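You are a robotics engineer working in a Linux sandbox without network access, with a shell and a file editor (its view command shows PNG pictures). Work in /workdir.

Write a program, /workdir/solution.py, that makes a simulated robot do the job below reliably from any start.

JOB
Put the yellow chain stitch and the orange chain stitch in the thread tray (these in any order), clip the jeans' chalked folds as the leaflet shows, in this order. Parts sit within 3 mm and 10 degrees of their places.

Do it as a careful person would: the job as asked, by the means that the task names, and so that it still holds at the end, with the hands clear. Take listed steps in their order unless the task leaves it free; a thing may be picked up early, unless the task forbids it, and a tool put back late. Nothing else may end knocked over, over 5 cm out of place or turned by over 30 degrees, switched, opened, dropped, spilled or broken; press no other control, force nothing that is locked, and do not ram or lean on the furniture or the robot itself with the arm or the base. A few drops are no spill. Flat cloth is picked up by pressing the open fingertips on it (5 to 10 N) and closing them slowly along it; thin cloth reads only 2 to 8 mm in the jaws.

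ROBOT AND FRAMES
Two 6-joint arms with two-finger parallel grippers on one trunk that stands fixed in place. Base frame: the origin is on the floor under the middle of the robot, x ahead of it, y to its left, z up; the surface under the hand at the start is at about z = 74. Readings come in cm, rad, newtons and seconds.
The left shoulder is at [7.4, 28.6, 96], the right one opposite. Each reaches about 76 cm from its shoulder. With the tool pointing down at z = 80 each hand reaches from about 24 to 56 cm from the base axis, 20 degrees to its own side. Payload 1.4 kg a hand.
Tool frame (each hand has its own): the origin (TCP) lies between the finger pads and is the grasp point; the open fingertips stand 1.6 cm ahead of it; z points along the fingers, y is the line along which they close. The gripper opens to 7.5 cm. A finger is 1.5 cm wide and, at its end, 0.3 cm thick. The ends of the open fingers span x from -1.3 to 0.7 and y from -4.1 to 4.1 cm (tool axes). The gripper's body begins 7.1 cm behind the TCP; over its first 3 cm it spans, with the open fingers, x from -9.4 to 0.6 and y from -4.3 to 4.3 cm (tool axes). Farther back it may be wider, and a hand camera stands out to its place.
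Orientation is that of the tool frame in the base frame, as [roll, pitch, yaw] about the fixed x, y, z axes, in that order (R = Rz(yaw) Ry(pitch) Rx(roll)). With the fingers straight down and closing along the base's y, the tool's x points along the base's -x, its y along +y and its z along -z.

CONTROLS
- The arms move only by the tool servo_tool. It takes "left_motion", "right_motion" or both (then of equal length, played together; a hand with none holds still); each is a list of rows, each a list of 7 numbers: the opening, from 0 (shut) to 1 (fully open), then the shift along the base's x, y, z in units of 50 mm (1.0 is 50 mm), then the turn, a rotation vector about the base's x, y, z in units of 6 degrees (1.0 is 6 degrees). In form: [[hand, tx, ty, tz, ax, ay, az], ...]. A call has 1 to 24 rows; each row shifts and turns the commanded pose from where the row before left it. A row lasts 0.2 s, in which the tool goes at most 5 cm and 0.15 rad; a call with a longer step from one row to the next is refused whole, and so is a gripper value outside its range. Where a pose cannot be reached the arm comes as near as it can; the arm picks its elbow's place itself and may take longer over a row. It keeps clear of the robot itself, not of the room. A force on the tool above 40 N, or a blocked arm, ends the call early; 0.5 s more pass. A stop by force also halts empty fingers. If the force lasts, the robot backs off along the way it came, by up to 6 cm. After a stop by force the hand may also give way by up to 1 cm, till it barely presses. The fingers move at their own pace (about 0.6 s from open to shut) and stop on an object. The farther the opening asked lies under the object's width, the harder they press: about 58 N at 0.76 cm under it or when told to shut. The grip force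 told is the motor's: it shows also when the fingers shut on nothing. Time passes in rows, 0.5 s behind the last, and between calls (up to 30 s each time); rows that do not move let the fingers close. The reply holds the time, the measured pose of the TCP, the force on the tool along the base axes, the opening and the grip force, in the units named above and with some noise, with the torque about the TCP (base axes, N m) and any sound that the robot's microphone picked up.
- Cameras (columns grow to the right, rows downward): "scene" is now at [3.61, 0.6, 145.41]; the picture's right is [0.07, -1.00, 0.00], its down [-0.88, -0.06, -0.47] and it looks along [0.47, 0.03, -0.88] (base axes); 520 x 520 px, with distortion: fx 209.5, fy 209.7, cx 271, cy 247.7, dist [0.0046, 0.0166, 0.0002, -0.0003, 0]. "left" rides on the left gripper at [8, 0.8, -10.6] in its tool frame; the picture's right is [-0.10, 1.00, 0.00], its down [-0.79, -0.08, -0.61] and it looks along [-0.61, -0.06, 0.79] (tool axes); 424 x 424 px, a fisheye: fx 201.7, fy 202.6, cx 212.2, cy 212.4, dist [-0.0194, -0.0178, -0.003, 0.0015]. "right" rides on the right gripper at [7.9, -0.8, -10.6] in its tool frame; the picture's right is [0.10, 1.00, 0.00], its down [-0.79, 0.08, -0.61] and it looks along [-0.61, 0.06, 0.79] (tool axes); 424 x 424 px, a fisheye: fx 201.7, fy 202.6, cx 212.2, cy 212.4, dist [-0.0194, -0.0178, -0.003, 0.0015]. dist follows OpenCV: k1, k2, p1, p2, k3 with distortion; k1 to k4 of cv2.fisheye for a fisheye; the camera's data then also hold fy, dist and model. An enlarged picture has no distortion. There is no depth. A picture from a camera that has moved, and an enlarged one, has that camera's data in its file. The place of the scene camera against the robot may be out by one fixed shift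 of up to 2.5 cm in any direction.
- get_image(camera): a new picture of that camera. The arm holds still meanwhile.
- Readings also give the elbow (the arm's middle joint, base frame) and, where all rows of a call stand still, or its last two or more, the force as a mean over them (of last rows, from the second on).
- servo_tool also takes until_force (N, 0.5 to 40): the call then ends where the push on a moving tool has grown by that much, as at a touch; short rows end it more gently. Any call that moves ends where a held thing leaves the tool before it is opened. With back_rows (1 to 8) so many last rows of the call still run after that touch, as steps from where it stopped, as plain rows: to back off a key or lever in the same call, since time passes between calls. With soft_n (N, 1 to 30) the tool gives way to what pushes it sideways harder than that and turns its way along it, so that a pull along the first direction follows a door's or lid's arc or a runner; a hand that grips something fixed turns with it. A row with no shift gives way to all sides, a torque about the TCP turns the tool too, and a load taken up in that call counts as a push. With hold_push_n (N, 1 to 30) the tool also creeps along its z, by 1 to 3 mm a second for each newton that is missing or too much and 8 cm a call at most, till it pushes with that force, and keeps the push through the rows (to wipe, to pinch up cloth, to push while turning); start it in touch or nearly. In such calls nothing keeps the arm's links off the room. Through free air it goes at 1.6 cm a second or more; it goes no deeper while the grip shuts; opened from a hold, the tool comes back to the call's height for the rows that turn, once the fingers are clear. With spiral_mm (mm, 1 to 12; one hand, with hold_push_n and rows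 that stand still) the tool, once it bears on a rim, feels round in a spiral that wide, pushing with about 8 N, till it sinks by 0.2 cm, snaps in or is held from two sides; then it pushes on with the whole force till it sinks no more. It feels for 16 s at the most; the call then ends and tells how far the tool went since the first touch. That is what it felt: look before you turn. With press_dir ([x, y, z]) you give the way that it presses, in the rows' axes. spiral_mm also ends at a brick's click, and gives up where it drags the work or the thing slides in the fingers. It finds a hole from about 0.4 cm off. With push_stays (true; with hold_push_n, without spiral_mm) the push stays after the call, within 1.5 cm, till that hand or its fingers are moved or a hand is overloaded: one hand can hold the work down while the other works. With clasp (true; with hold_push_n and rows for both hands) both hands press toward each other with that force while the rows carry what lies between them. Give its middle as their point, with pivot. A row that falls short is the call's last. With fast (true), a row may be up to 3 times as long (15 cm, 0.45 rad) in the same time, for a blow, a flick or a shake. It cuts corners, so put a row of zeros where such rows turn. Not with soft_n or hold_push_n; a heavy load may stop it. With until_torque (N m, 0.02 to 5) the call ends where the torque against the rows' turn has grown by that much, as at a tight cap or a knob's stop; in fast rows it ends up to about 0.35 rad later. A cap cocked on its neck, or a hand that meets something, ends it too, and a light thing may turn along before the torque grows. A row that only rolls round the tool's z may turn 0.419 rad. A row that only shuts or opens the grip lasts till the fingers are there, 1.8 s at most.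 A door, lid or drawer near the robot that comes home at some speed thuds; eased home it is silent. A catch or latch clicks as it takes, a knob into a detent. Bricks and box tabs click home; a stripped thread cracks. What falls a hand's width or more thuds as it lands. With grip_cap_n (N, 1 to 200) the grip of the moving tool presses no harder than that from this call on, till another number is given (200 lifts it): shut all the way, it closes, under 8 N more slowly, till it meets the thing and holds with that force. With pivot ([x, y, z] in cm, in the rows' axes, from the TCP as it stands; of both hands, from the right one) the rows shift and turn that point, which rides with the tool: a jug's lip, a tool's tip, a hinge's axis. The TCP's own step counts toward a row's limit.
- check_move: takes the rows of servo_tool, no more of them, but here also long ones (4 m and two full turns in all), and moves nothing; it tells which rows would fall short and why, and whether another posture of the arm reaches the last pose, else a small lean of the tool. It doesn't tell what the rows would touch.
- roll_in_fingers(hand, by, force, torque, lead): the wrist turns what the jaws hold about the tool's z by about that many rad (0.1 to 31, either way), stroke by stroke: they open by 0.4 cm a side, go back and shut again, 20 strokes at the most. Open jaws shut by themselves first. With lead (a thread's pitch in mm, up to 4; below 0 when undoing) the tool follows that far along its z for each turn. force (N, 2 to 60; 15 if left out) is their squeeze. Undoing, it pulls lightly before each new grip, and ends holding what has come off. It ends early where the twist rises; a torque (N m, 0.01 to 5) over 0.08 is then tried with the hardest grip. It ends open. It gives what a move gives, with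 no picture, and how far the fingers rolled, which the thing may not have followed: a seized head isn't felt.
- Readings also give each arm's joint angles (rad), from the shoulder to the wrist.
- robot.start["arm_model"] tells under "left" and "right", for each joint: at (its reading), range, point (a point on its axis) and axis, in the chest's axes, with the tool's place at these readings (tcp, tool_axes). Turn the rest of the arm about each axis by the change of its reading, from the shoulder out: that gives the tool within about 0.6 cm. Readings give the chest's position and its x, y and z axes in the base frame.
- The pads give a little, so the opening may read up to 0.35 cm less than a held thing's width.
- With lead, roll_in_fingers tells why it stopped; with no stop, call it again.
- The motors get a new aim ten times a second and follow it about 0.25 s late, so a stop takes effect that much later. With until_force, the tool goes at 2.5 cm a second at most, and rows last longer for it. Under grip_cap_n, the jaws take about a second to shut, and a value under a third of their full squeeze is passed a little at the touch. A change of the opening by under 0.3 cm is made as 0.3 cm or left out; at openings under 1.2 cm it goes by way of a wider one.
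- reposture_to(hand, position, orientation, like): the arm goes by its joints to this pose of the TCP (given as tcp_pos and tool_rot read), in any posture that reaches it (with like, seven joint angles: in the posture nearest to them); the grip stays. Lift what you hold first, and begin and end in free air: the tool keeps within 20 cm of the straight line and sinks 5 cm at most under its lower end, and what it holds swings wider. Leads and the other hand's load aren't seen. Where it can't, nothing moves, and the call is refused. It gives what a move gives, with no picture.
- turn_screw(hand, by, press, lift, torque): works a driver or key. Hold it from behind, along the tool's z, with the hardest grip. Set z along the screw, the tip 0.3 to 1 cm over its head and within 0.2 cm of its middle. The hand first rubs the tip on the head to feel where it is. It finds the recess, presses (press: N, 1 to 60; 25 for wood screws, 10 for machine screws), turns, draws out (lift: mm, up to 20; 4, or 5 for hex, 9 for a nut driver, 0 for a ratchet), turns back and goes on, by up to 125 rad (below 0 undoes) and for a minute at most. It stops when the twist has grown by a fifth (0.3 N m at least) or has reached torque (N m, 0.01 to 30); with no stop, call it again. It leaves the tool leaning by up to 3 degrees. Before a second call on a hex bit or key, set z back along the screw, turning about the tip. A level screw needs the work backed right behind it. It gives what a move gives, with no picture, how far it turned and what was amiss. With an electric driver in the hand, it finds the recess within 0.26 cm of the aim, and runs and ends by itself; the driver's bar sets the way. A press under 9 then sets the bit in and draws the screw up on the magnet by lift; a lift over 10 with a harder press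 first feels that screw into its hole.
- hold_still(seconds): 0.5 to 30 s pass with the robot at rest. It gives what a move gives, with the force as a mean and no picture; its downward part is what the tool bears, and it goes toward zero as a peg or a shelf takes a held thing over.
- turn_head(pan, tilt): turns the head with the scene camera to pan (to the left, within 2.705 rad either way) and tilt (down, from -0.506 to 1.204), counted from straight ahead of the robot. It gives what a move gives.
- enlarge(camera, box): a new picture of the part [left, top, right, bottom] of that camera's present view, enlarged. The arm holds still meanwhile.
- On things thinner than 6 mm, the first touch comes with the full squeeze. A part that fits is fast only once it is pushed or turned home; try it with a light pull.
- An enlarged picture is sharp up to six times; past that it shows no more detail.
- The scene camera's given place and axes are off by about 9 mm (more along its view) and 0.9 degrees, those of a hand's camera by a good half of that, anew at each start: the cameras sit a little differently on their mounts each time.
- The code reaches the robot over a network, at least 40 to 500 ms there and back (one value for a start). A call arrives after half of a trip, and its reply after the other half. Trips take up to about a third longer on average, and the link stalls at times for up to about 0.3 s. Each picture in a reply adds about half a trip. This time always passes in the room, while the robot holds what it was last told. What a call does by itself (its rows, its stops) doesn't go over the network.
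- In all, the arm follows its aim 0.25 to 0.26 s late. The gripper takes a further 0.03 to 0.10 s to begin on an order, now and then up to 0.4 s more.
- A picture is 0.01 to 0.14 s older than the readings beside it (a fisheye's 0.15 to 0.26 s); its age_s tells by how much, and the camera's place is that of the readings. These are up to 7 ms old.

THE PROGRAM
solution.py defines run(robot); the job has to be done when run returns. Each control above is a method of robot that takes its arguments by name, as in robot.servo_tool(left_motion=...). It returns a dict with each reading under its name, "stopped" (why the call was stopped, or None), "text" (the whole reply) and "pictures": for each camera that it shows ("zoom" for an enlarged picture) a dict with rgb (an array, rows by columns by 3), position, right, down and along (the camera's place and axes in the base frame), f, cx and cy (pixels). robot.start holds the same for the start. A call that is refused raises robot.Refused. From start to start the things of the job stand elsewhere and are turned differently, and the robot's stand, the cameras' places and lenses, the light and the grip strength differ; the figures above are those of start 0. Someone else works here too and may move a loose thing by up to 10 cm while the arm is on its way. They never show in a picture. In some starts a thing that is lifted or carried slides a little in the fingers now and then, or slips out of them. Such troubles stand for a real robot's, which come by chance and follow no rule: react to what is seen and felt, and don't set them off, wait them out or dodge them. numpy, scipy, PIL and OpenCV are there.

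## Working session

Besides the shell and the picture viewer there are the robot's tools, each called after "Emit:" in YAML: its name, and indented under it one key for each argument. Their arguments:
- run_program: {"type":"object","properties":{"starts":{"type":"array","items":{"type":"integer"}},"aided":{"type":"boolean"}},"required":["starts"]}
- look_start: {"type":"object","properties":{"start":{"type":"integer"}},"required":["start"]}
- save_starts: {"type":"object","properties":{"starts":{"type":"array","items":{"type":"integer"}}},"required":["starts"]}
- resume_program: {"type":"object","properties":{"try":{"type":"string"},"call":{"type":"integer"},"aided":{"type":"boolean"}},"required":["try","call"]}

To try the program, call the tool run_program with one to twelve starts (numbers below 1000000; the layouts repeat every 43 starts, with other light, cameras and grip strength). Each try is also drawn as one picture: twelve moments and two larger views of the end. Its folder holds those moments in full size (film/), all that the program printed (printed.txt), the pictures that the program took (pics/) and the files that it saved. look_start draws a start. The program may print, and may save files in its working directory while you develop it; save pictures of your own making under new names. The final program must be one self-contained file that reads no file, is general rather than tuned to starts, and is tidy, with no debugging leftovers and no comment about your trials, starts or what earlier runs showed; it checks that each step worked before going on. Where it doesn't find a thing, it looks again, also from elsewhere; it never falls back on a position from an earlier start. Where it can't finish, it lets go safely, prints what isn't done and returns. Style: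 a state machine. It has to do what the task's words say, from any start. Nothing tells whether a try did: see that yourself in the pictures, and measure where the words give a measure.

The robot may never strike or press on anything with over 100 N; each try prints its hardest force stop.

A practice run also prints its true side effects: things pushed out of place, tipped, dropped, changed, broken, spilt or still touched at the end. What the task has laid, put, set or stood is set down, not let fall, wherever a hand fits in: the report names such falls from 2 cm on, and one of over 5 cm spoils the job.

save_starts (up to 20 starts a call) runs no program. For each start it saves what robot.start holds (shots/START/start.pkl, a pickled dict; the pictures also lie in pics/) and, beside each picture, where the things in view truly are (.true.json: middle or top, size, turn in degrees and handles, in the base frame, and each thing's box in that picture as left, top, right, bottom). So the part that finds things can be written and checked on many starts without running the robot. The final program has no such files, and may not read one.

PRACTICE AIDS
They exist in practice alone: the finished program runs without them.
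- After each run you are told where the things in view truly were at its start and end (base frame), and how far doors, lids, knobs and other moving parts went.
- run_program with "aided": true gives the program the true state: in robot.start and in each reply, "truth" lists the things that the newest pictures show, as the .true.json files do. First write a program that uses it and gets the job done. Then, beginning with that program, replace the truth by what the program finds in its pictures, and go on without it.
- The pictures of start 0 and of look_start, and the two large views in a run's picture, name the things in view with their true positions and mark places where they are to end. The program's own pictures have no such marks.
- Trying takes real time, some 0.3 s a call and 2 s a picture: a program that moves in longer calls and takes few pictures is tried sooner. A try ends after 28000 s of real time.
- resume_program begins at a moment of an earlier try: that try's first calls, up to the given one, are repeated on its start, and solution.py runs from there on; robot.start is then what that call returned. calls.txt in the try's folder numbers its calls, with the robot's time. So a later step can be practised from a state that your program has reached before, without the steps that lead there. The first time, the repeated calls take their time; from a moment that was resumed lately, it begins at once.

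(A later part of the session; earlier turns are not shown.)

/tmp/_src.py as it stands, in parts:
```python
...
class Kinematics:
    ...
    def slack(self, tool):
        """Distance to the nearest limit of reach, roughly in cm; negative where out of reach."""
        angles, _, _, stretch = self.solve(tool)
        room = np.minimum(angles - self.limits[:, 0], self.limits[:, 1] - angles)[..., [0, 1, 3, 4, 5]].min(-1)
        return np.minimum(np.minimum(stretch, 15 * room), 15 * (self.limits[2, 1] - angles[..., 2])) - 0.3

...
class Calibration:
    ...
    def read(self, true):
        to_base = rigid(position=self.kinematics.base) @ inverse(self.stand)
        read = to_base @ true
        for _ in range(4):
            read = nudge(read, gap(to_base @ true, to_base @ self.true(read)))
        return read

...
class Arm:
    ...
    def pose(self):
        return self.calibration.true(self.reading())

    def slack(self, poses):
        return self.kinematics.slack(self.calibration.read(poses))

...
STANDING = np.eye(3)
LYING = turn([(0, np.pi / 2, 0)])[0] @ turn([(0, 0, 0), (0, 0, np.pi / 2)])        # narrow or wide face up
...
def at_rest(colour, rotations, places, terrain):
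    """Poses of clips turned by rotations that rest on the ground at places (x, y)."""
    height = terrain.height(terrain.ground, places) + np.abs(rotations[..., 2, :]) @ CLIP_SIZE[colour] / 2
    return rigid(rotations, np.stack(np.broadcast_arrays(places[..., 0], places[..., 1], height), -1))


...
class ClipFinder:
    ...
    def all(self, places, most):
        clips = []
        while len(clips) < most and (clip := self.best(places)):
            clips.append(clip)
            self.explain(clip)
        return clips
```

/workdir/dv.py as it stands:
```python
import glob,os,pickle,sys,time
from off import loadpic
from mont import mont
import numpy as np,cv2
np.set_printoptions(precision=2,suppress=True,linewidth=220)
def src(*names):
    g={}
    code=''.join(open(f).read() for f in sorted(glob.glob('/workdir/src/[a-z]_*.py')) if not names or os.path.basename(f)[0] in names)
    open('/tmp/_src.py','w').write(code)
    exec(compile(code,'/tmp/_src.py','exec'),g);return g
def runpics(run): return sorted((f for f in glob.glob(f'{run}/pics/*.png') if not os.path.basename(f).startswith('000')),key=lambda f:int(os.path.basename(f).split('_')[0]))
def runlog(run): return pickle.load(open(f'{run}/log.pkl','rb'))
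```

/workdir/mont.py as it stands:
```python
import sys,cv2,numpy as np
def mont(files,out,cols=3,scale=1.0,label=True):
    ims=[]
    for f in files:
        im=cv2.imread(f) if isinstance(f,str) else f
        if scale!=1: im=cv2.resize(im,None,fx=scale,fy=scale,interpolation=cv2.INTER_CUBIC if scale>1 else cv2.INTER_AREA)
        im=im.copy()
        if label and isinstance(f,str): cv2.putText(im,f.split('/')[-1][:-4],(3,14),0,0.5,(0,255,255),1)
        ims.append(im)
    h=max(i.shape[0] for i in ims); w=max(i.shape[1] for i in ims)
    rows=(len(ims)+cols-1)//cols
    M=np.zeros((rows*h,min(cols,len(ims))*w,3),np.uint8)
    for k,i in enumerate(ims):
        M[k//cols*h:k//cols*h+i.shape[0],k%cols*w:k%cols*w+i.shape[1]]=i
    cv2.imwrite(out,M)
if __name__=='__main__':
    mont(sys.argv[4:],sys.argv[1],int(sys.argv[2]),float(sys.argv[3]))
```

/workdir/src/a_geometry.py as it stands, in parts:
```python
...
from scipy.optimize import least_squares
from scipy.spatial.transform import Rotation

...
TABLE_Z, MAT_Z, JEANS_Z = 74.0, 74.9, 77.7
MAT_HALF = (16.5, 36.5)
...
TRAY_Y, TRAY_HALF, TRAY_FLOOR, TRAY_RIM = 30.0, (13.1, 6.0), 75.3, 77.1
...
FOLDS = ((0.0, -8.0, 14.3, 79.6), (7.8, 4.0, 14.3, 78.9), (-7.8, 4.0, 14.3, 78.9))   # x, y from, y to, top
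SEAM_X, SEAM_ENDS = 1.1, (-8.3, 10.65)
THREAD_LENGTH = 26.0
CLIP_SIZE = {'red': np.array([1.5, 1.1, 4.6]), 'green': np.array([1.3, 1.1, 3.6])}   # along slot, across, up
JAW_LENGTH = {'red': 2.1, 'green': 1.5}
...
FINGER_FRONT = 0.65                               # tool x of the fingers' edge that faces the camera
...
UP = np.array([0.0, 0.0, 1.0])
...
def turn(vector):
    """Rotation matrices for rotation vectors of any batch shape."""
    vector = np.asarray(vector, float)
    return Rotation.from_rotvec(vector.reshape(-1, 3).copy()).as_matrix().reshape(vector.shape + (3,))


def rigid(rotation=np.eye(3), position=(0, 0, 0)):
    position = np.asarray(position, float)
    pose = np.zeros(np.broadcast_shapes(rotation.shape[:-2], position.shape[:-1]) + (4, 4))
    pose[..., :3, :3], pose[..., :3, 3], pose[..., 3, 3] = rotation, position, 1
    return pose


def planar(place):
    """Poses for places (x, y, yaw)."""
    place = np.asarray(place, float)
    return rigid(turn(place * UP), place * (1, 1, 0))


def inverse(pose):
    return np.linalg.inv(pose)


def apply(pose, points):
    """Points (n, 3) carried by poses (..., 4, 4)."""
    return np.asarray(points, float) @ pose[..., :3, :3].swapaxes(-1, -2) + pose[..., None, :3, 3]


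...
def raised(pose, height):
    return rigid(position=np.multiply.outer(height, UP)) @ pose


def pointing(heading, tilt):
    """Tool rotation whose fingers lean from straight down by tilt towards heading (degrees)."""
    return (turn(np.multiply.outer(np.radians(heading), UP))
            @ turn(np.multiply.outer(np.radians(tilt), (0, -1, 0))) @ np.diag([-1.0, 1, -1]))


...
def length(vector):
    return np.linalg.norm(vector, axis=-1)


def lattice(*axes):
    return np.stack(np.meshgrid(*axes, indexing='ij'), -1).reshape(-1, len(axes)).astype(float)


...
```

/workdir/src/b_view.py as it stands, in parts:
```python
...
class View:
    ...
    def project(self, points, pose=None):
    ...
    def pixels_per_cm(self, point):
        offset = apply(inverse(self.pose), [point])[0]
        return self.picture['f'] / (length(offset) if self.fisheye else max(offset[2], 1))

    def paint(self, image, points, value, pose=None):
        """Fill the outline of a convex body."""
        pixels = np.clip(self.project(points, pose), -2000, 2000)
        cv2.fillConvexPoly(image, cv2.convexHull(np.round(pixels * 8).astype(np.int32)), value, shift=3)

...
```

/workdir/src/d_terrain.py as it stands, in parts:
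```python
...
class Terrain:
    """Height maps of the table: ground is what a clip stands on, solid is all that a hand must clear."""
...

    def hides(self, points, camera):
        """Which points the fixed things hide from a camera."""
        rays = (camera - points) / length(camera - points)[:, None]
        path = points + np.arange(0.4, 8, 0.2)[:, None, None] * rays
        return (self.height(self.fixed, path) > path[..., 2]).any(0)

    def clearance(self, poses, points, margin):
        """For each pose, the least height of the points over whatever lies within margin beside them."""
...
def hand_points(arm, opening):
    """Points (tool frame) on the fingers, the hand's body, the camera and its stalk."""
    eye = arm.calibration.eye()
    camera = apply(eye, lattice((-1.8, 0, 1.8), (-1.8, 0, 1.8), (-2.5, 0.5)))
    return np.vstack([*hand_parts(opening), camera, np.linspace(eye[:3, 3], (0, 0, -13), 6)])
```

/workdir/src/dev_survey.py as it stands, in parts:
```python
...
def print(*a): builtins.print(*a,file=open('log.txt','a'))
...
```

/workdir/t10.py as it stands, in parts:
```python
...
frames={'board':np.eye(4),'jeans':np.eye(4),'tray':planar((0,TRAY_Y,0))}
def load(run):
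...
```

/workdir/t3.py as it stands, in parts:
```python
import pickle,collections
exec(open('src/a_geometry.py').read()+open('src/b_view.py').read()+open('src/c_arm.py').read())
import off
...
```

```bash
cd /workdir; for r in runs/00[5-9]* runs/010*; do echo $r $(ls $r/pics | grep -c png) $(grep -c . $r/calls.txt); done; grep -l "38\|39" runs/00[5-9]*/solution.py; tail -30 runs/006_start0/solution.py | cut -c1-220
```

```text
runs/005_start0 15 19
runs/006_start0 13 24
runs/007_start0 9 38
runs/008_start0 24 58
runs/009_start0 8 40
runs/010_start0 9 8
runs/006_start0/solution.py
runs/007_start0/solution.py
runs/008_start0/solution.py
runs/009_start0/solution.py
        ch=s.ch[h];F=feats(ch,np.array(s.b.last[h+'_joint angles'])[ch.keep] if q is None else q);th=np.array(TH[h]);th[6:12]=0
        p,R=s.b.pose(h) if q is None else F[:2]
        R,p=predict(th,F,R,p);return p-B0,R
    def go(s,h,p,R,fix=0,**k):
        ch=s.ch[h];pr,Rr=np.array(p)+B0,R;q=np.array(s.b.last[h+'_joint angles'])[ch.keep]
        for i in range(4):
            q,e=ch.ik(pr,Rr,q);pt,Rt=s.at(h,q);pr=pr+p-pt;Rr=R@Rt.T@Rr
        s.b.cmd[h]=s.b.pose(h) if k.pop('reset',0) else s.b.cmd[h]
        r=s.b.go(h,pr,Rr,**k)
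        for i in range(fix):
            pm,Rm=s.b.pose(h);pc,Rc=s.b.cmd[h]
            if np.linalg.norm(pm-pr)<.05:break
            r=s.b.go(h,pc+pr-pm,Rr@Rm.T@Rc,still=1)
        return r
def tr(r,key):
    for t in r.get('truth',[]):
        if key in t['name']: print('   ',{k:(np.round(np.array(v)-B0,1).tolist() if k in('centre','corners') else v) for k,v in t.items() if k not in('box','size')})
def run(robot):
    b = Bot(robot); T = True0(b)
    R = tool(-90, 20); P = np.array([-3.15, 15.9, 76.4]) - .9 * R[:, 2]
    T.go('left', P + [0, 2, 8], R, g=.3)
    T.go('left', P + [0, .7, 2], R, fix=2); b.zoom('left', 212, 190, 50)
    T.go('left', P, R, fix=2, step=.5); b.zoom('left', 212, 190, 50)
    b.go('left', g=0, still=4); tr(b.call('enlarge', camera='left', box=[162, 140, 262, 240]), 'yellow')
    for y in (18, 22, 28, 34, 40):
        T.go('left', [-1.5, y, 80.5], R, step=.8)
        tr(b.call('enlarge', camera='scene', box=[130, 190, 270, 310]), 'yellow')
    T.go('left', [-8, 30, 104], tool(-30, 30), step=2)
    tr(b.call('enlarge', camera='scene', box=[60, 130, 270, 340]), 'yellow')
    tr(b.call('get_image', camera='right'), 'yellow')
```

```bash
cd /workdir; tail -12 runs/007_start0/solution.py | cut -c1-200; python3 mont.py m1.png 4 0.8 $(ls runs/006_start0/pics/*.png | tail -4) $(ls runs/007_start0/pics/*.png | tail -4)
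```

```text
def run(robot):
    robot.start['arm_model'] = AM
    b = Bot(robot); T = True0(b); b.grip['left'] = 0
    def see():
        tr(b.call('enlarge', camera='scene', box=[90, 170, 240, 320]), 'yellow')
    T.go('left', [6, 31, 101], tool(0, 30), step=1, still=8); see()
    T.go('left', [6.5, 31.5, 96], tool(0, 30), step=1); see()
    T.go('left', [2, 30, 88], tool(0, 30), step=1); see()
    T.go('left', [-4, 28.5, 81], tool(0, 25), step=1); see()
    T.go('left', [-9, 27.5, 77.6], tool(0, 20), step=1); see()
    b.go('left', g=.3, still=4); see()
    T.go('left', [-6, 29, 90], tool(0, 10), step=2); see(); b.pic('left'); b.zoom('left', 212, 180, 115)
```

View /workdir/m1.png

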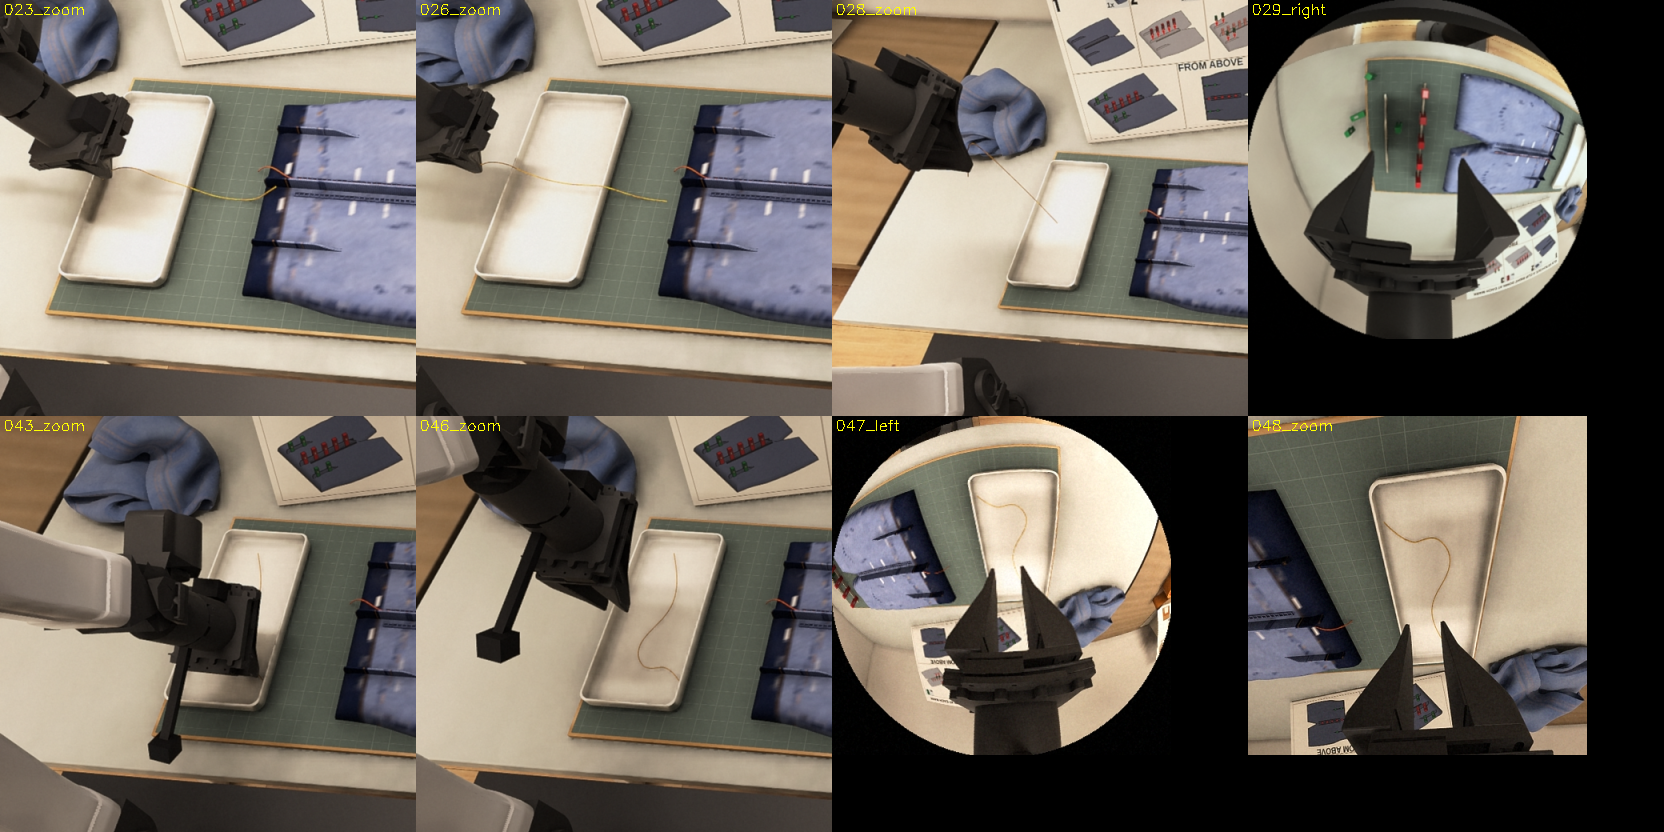

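```bash
cd /workdir; cat > src/f_threads.py <<'EOF'


# ---------------------------------------------------------------- finding threads

def find_threads(views, frames, terrain):
    """Points on each thread by colour, from enlarged views, taking it to lie draped over the things."""
    found = {colour: np.zeros((0, 3)) for colour in THREADS}
    drape = terrain.drape()
    for view in views:
        red, green, blue = np.moveaxis(np.log(cv2.GaussianBlur(view.rgb, (0, 0), 0.8) + 12), -1, 0)
        scale = view.pixels_per_cm(view.hit(view.centre[None] * 0 + len(red) / 2, terrain, drape)[0])
        kernel = cv2.getStructuringElement(cv2.MORPH_ELLIPSE, (2 * int(0.2 * scale) + 5,) * 2)
        warmth, redness = (cv2.morphologyEx(red - other, cv2.MORPH_TOPHAT, kernel) for other in (blue, green))
        rows, columns = np.nonzero((warmth > 0.2) & (warmth > 0.6 * cv2.dilate(warmth, kernel)) & (view.clear > 0))
        points = view.hit(np.c_[columns, rows], terrain, drape)
        hue = (redness / (warmth + 1e-6))[rows, columns]
        for colour, (low, high) in THREADS.items():
            found[colour] = np.vstack([found[colour], points[(hue >= low) & (hue < high)]])
    return {colour: strands(points[~is_trimming(points, frames)]) for colour, points in found.items()}


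def is_trimming(points, frames):
    """Which points lie on thin warm-coloured things that are no loose thread: rims, racks and stitching."""
    x, y = np.abs(apply(inverse(frames['jeans']), points)[:, 0]), apply(inverse(frames['jeans']), points)[:, 1]
    stitched = (x < 1.6) & (y < 11.2) | ((x < 0.9) | (np.abs(x - FOLDS[1][0]) < 1.0)) & (y < 15.2)
    rim = np.abs((np.abs(points[:, :2]) - MAT_HALF).max(1) - 0.6) < 1.0
    return stitched | rim | (np.abs(points[:, 0]) > 21) | (y < -20)


def strands(points, shortest=2.5):
    """The points thinned out, without the specks."""
    if len(points):
        cells = np.unique(np.round(points[:, :2] / 0.25), axis=0, return_inverse=True)[1].ravel()
        points = np.stack([np.bincount(cells, column) for column in points.T], 1) / np.bincount(cells)[:, None]
        labels = connected_components(cdist(points[:, :2], points[:, :2]) < 0.55)[1]
        spans = np.array([length(np.ptp(points[labels == k], axis=0)) for k in range(labels.max() + 1)])
        points = points[spans[labels] > shortest]
    return points


def in_tray(points, frames):
    return (np.abs(apply(inverse(frames['tray']), points)[:, :2]) < np.subtract(TRAY_HALF, 0.3)).all(1)
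EOF
cat > src/g_plan.py <<'EOF'


# ---------------------------------------------------------------- planning grasps

HOVER = 3.5                                       # how far a hand rises straight up from a grasp
JAW_ROOM = 1.4                                    # how much wider than a thing the fingers open
HALF_TURN = planar((0, 0, np.pi))                 # a clip looks the same after it


def effort(arm, tools, opening, terrain, steepest=62, lowest=0.03):
    """How awkward these tool poses are for the arm; infinite where it cannot take them."""
    shape, tools = tools.shape[:-2], tools.reshape(-1, 4, 4)
    tilt = np.degrees(np.arccos(np.clip(-tools[:, 2, 2], -1, 1)))
    cost = np.where((tilt < steepest) & (np.abs(tools[:, 2, 1]) < 0.4), (np.maximum(tilt - 15, 0) / 28) ** 2, np.inf)
    points = hand_points(arm, opening)
    fingers, body = points[points[:, 2] > -3], points[points[:, 2] <= -3]
    for room, least, weight in ((lambda poses: terrain.clearance(poses, fingers, 0.25), lowest, 0),
                                (lambda poses: terrain.clearance(poses, body, 0.75), 0.5, 0.6),
                                (arm.slack, 0.3, 0.7),
                                (lambda poses: arm.slack(raised(poses, HOVER)), 0.0, 0)):
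        live = np.isfinite(cost)
        if live.any():
            spare = room(tools[live]) - least
            cost[live] += np.where(spare > 0, weight / (np.abs(spare) + 0.5), np.inf)
    live = np.isfinite(cost)
    cost[live] += 0.8 * (terrain.clearance(tools[live], fingers, 0.75) < lowest)
    return cost.reshape(shape)


def thread_grasp(arm, points, wanted, terrain):
    """The best tool pose to pinch a thread at one of the wanted points: near an end, off the ground if it can be."""
    near = cdist(points[wanted, :2], points[:, :2])
    tools, costs = [], []
    for point, distances in zip(points[wanted], near):
        around = points[distances < 1.0, :2]
        x, y = np.linalg.eigh((around - around.mean(0)).T @ (around - around.mean(0)))[1][:, 1]
        one_sidedness = length(points[distances < 2.5].mean(0) - point)
        height = point[2] - terrain.height(terrain.ground, point)
        options = lattice((0, 180), (-40, -20, 0, 20, 40), (0, 10, 20, 30))
        rotations = pointing(np.degrees(np.arctan2(y, x)) + options[:, 0] + options[:, 1], options[:, 2])
        poses = rigid(rotations, point - rotations @ (0.1, 0, 0.9))
        tips = apply(poses, [(FINGER_FRONT, 0, 1.6), (-0.25, 0, 1.6)])[..., 2].min(1)
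        tools.append(raised(poses, np.maximum(0, point[2] - height + 0.05 - tips)))
        costs.append(6 * abs(one_sidedness - 0.55) - 2.5 * min(height, 1.3) + (options[:, 1] / 35) ** 2
                     + (options[:, 2] / 20) * (height < 0.5))
    tools = np.concatenate(tools)
    costs = np.concatenate(costs) + effort(arm, tools, THREAD_OPENING, terrain, lowest=-0.05)
    return tools[costs.argmin()] if np.isfinite(costs.min()) else None


Grasp = namedtuple('Grasp', 'arm tool width cost')


class Planner:
    """Finds grasps that take a clip to its goal, by way of rests on the flat of the jeans where needed.

    A rest lets the other hand take over, or the same hand take a new grip to stand a lying clip up.
    """
    TRANSFER = 1.5                                # cost of one more pick and place
    SPOTS = ((-11, -13), (-6, -13), (6, -13), (11, -13), (-11, -6), (-5, -5), (5, -5), (11, -6),
             (-11.5, 1), (11.5, 1), (-4.5, 1), (4.5, 1))

    def __init__(self, arms, clip, goal, frames, terrain):
        self.arms, self.terrain, self.size = arms, terrain, clip.size
        self.goals = np.array([goal, goal @ HALF_TURN])
        self.grips, self.widths, self.penalties = self.list_grips()
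        yaws = turn(np.radians(np.arange(0, 360, 30))[:, None] * UP)
        rotations = (yaws[:, None] @ [STANDING, *LYING, *(LYING @ HALF_TURN[:3, :3])]).reshape(-1, 3, 3)
        spots = apply(frames['jeans'], np.c_[self.SPOTS, np.zeros(len(self.SPOTS))])[:, None, :2]
        rests = at_rest(clip.colour, rotations, spots, terrain).reshape(-1, 4, 4)
        self.rests = rests[terrain.clearance(rests, lattice(*np.linspace(-0.5, 0.5, 3) * clip.size[:, None]), 1.0) > -0.1]
        self.onward = None                        # for each rest, the cost of getting from there to the goal
        self.tables = {}

    def list_grips(self):
        """Tool poses in the clip's frame: on its wide faces, on its narrow faces, or end to end."""
        grips, widths, penalties = [], [], []
        for heading, (below_top, pad, penalty) in itertools.product((0, 90, 180, 270), ((1.15, 1.1, 0), (1.0, 1.45, 0.4))):
            rotations = pointing(heading, np.arange(-126, 127, 6))
            grips += list(rigid(rotations, UP * (self.size[2] / 2 - below_top) - rotations @ (0.1, 0, pad)))
            widths += [self.size[int(heading % 180 == 0)]] * len(rotations)
            penalties += [penalty + 0.2 * (heading % 180 > 0)] * len(rotations)
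        for roll in (-1, 1):
            rotations = turn(np.radians(np.arange(0, 360, 15))[:, None] * UP) @ turn((roll * np.pi / 2, 0, 0))
            grips += list(rigid(rotations, -rotations @ (0.1, 0, 1.4)))
            widths += [self.size[2]] * len(rotations)
            penalties += [2.0] * len(rotations)
        return np.array(grips), np.array(widths), np.array(penalties)

    def efforts(self, arm, poses, **limits):
        """A table of the efforts of holding a clip at each of the poses by each of the grips."""
        table = np.empty((len(poses), len(self.grips)))
        for width in np.unique(self.widths):
            chosen = self.widths == width
            table[:, chosen] = effort(arm, poses[:, None] @ self.grips[chosen], width + JAW_ROOM, self.terrain, **limits)
        return table

    def after(self, arm):
        """For each grip, the cost of all that is left to do once the arm holds the clip by it."""
        cost = self.efforts(arm, self.goals, steepest=40).min(0) * 1.5
        if self.onward is not None:
            cost = np.minimum(cost, (self.tables[arm] + self.onward[:, None]).min(0))
        return cost + self.penalties + self.TRANSFER

    def include_rests(self):
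        if self.onward is None:
            self.tables = {arm: self.efforts(arm, self.rests) for arm in self.arms}
            for _ in range(3):
                self.onward = np.min([(self.tables[arm] + self.after(arm)).min(1) for arm in self.arms], 0)

    def pick(self, pose):
        """The best way to take hold of the clip at pose; its cost is infinite if there is none."""
        options = []
        for arm in self.arms:
            costs = self.efforts(arm, pose[None])[0] + self.after(arm)
            k = costs.argmin()
            options.append(Grasp(arm, pose @ self.grips[k], self.widths[k], costs[k]))
        return min(options, key=lambda grasp: grasp.cost)

    def place(self, arm, held, width):
        """Where best to set down a clip whose pose in the tool frame is held."""
        direct = effort(arm, self.goals @ inverse(held), width + JAW_ROOM, self.terrain, steepest=45) * 1.5
        if direct.min() < 2.5:
            return self.goals[direct.argmin()]
        self.include_rests()
        by_rest = effort(arm, self.rests @ inverse(held), width + JAW_ROOM, self.terrain, 66, -0.2) + self.onward
        costs = np.r_[direct, by_rest]
        return np.concatenate([self.goals, self.rests])[costs.argmin()] if np.isfinite(costs.min()) else None
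EOF
python3 - <<'EOF'
s=open('src/a_geometry.py').read()
s=s.replace("from scipy.spatial.transform","from scipy.sparse.csgraph import connected_components\nfrom scipy.spatial.distance import cdist\nfrom scipy.spatial.transform")
s=s.replace("THREAD_LENGTH = 26.0\n","THREADS = {'yellow': (0.0, 0.27), 'orange': (0.27, 0.75)}      # range of hue, from yellow (0) to red (1)\nTHREAD_LENGTH, THREAD_OPENING = 26.0, 2.2\n")
open('src/a_geometry.py','w').write(s)
s=open('src/b_view.py').read()
s=s.replace("    def paint(self",'''    def hit(self, pixels, terrain, heights):
        """Where the rays through pixels of an enlarged picture meet a height map."""
        rays = np.c_[pixels - self.centre, np.full(len(pixels), self.picture['f'])] @ self.pose[:3, :3].T
        levels = np.arange(80, TABLE_Z - 0.1, -0.08)
        path = self.pose[:3, 3] + rays[:, None] * ((levels - self.pose[2, 3]) / np.minimum(rays[:, 2:], -1))[..., None]
        return path[np.arange(len(path)), (levels <= terrain.height(heights, path) + 0.1).argmax(1)]

    def paint(self''')
open('src/b_view.py','w').write(s)
s=open('src/d_terrain.py').read()
s=s.replace("    def hides(self",'''    def drape(self):
        """The heights at which a limp thread lies over the fixed things."""
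        heights = self.fixed
        for _ in range(9):
            heights = np.maximum(heights, cv2.dilate(heights, np.ones((3, 3))) - 1.7 * self.CELL)
        return heights

    def hides(self''')
open('src/d_terrain.py','w').write(s)
EOF
cat > t13.py <<'EOF'
from t10 import *
ims=[]
def show(v,th,g=None):
    im=np.clip(v.rgb[...,::-1]*1.3,0,255).astype(np.uint8).copy()
    for c,col in(('yellow',(0,255,0)),('orange',(255,0,255))):
        if len(th[c]):
            for p in v.project(th[c]): cv2.circle(im,(int(p[0]+.5),int(p[1]+.5)),1,col)
    return im
if __name__=='__main__':
  for run in sorted(glob.glob('runs/01[45]*')):
    LOG,T,views=load(run);ter=Terrain(frames,LOG[0]['base'])
    for k in(2,6):
        V=views(LOG[k])[1:];t0=time.time();th=find_threads(V,frames,ter);ims.append(show(V[0],th))
        print(run,k,'%.2f'%(time.time()-t0),[(len(p),p[p[:,1].argmax()]) for p in th.values() if len(p)])
  mont(ims,'m1.png',4,.9)
EOF
rm m1.png; python3 t13.py
```

```text
runs/014_start1 2 0.02 [(49, array([-3.23, 16.28, 75.53])), (74, array([ 3.25, 16.5 , 75.2 ]))]
runs/014_start1 6 0.05 [(40, array([-3.23, 16.5 , 75.2 ])), (69, array([ 3.26, 16.49, 75.2 ]))]
runs/015_start10 2 0.02 [(35, array([-3.17, 15.55, 76.85])), (118, array([-3.26, 16.49, 75.2 ]))]
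runs/015_start10 6 0.04 [(43, array([-3.26, 16.38, 75.2 ])), (78, array([-3.25, 16.5 , 75.2 ]))]
runs/015_start2 2 0.02 [(38, array([-3.12, 15.66, 76.48])), (154, array([-3.24, 16.49, 75.19]))]
runs/015_start2 6 0.03 [(43, array([-3.25, 16.47, 75.2 ])), (70, array([-3.25, 16.5 , 75.2 ]))]
runs/015_start43 2 0.02 [(158, array([ 3.12, 16.58, 75.2 ]))]
runs/015_start43 6 0.03 [(43, array([-3.25, 16.42, 75.2 ])), (80, array([-3.25, 16.52, 75.19]))]
runs/015_start5 2 0.02 [(32, array([-3.16, 15.53, 76.83])), (111, array([-3.25, 16.52, 75.19]))]
runs/015_start5 6 0.04 [(44, array([-3.27, 16.49, 75.2 ])), (82, array([-3.21, 16.5 , 75.2 ]))]
runs/015_start8 2 0.02 [(106, array([-3.24, 16.47, 75.2 ]))]
runs/015_start8 6 0.03 [(41, array([-3.25, 16.21, 75.6 ])), (85, array([-3.25, 16.51, 75.2 ]))]
```

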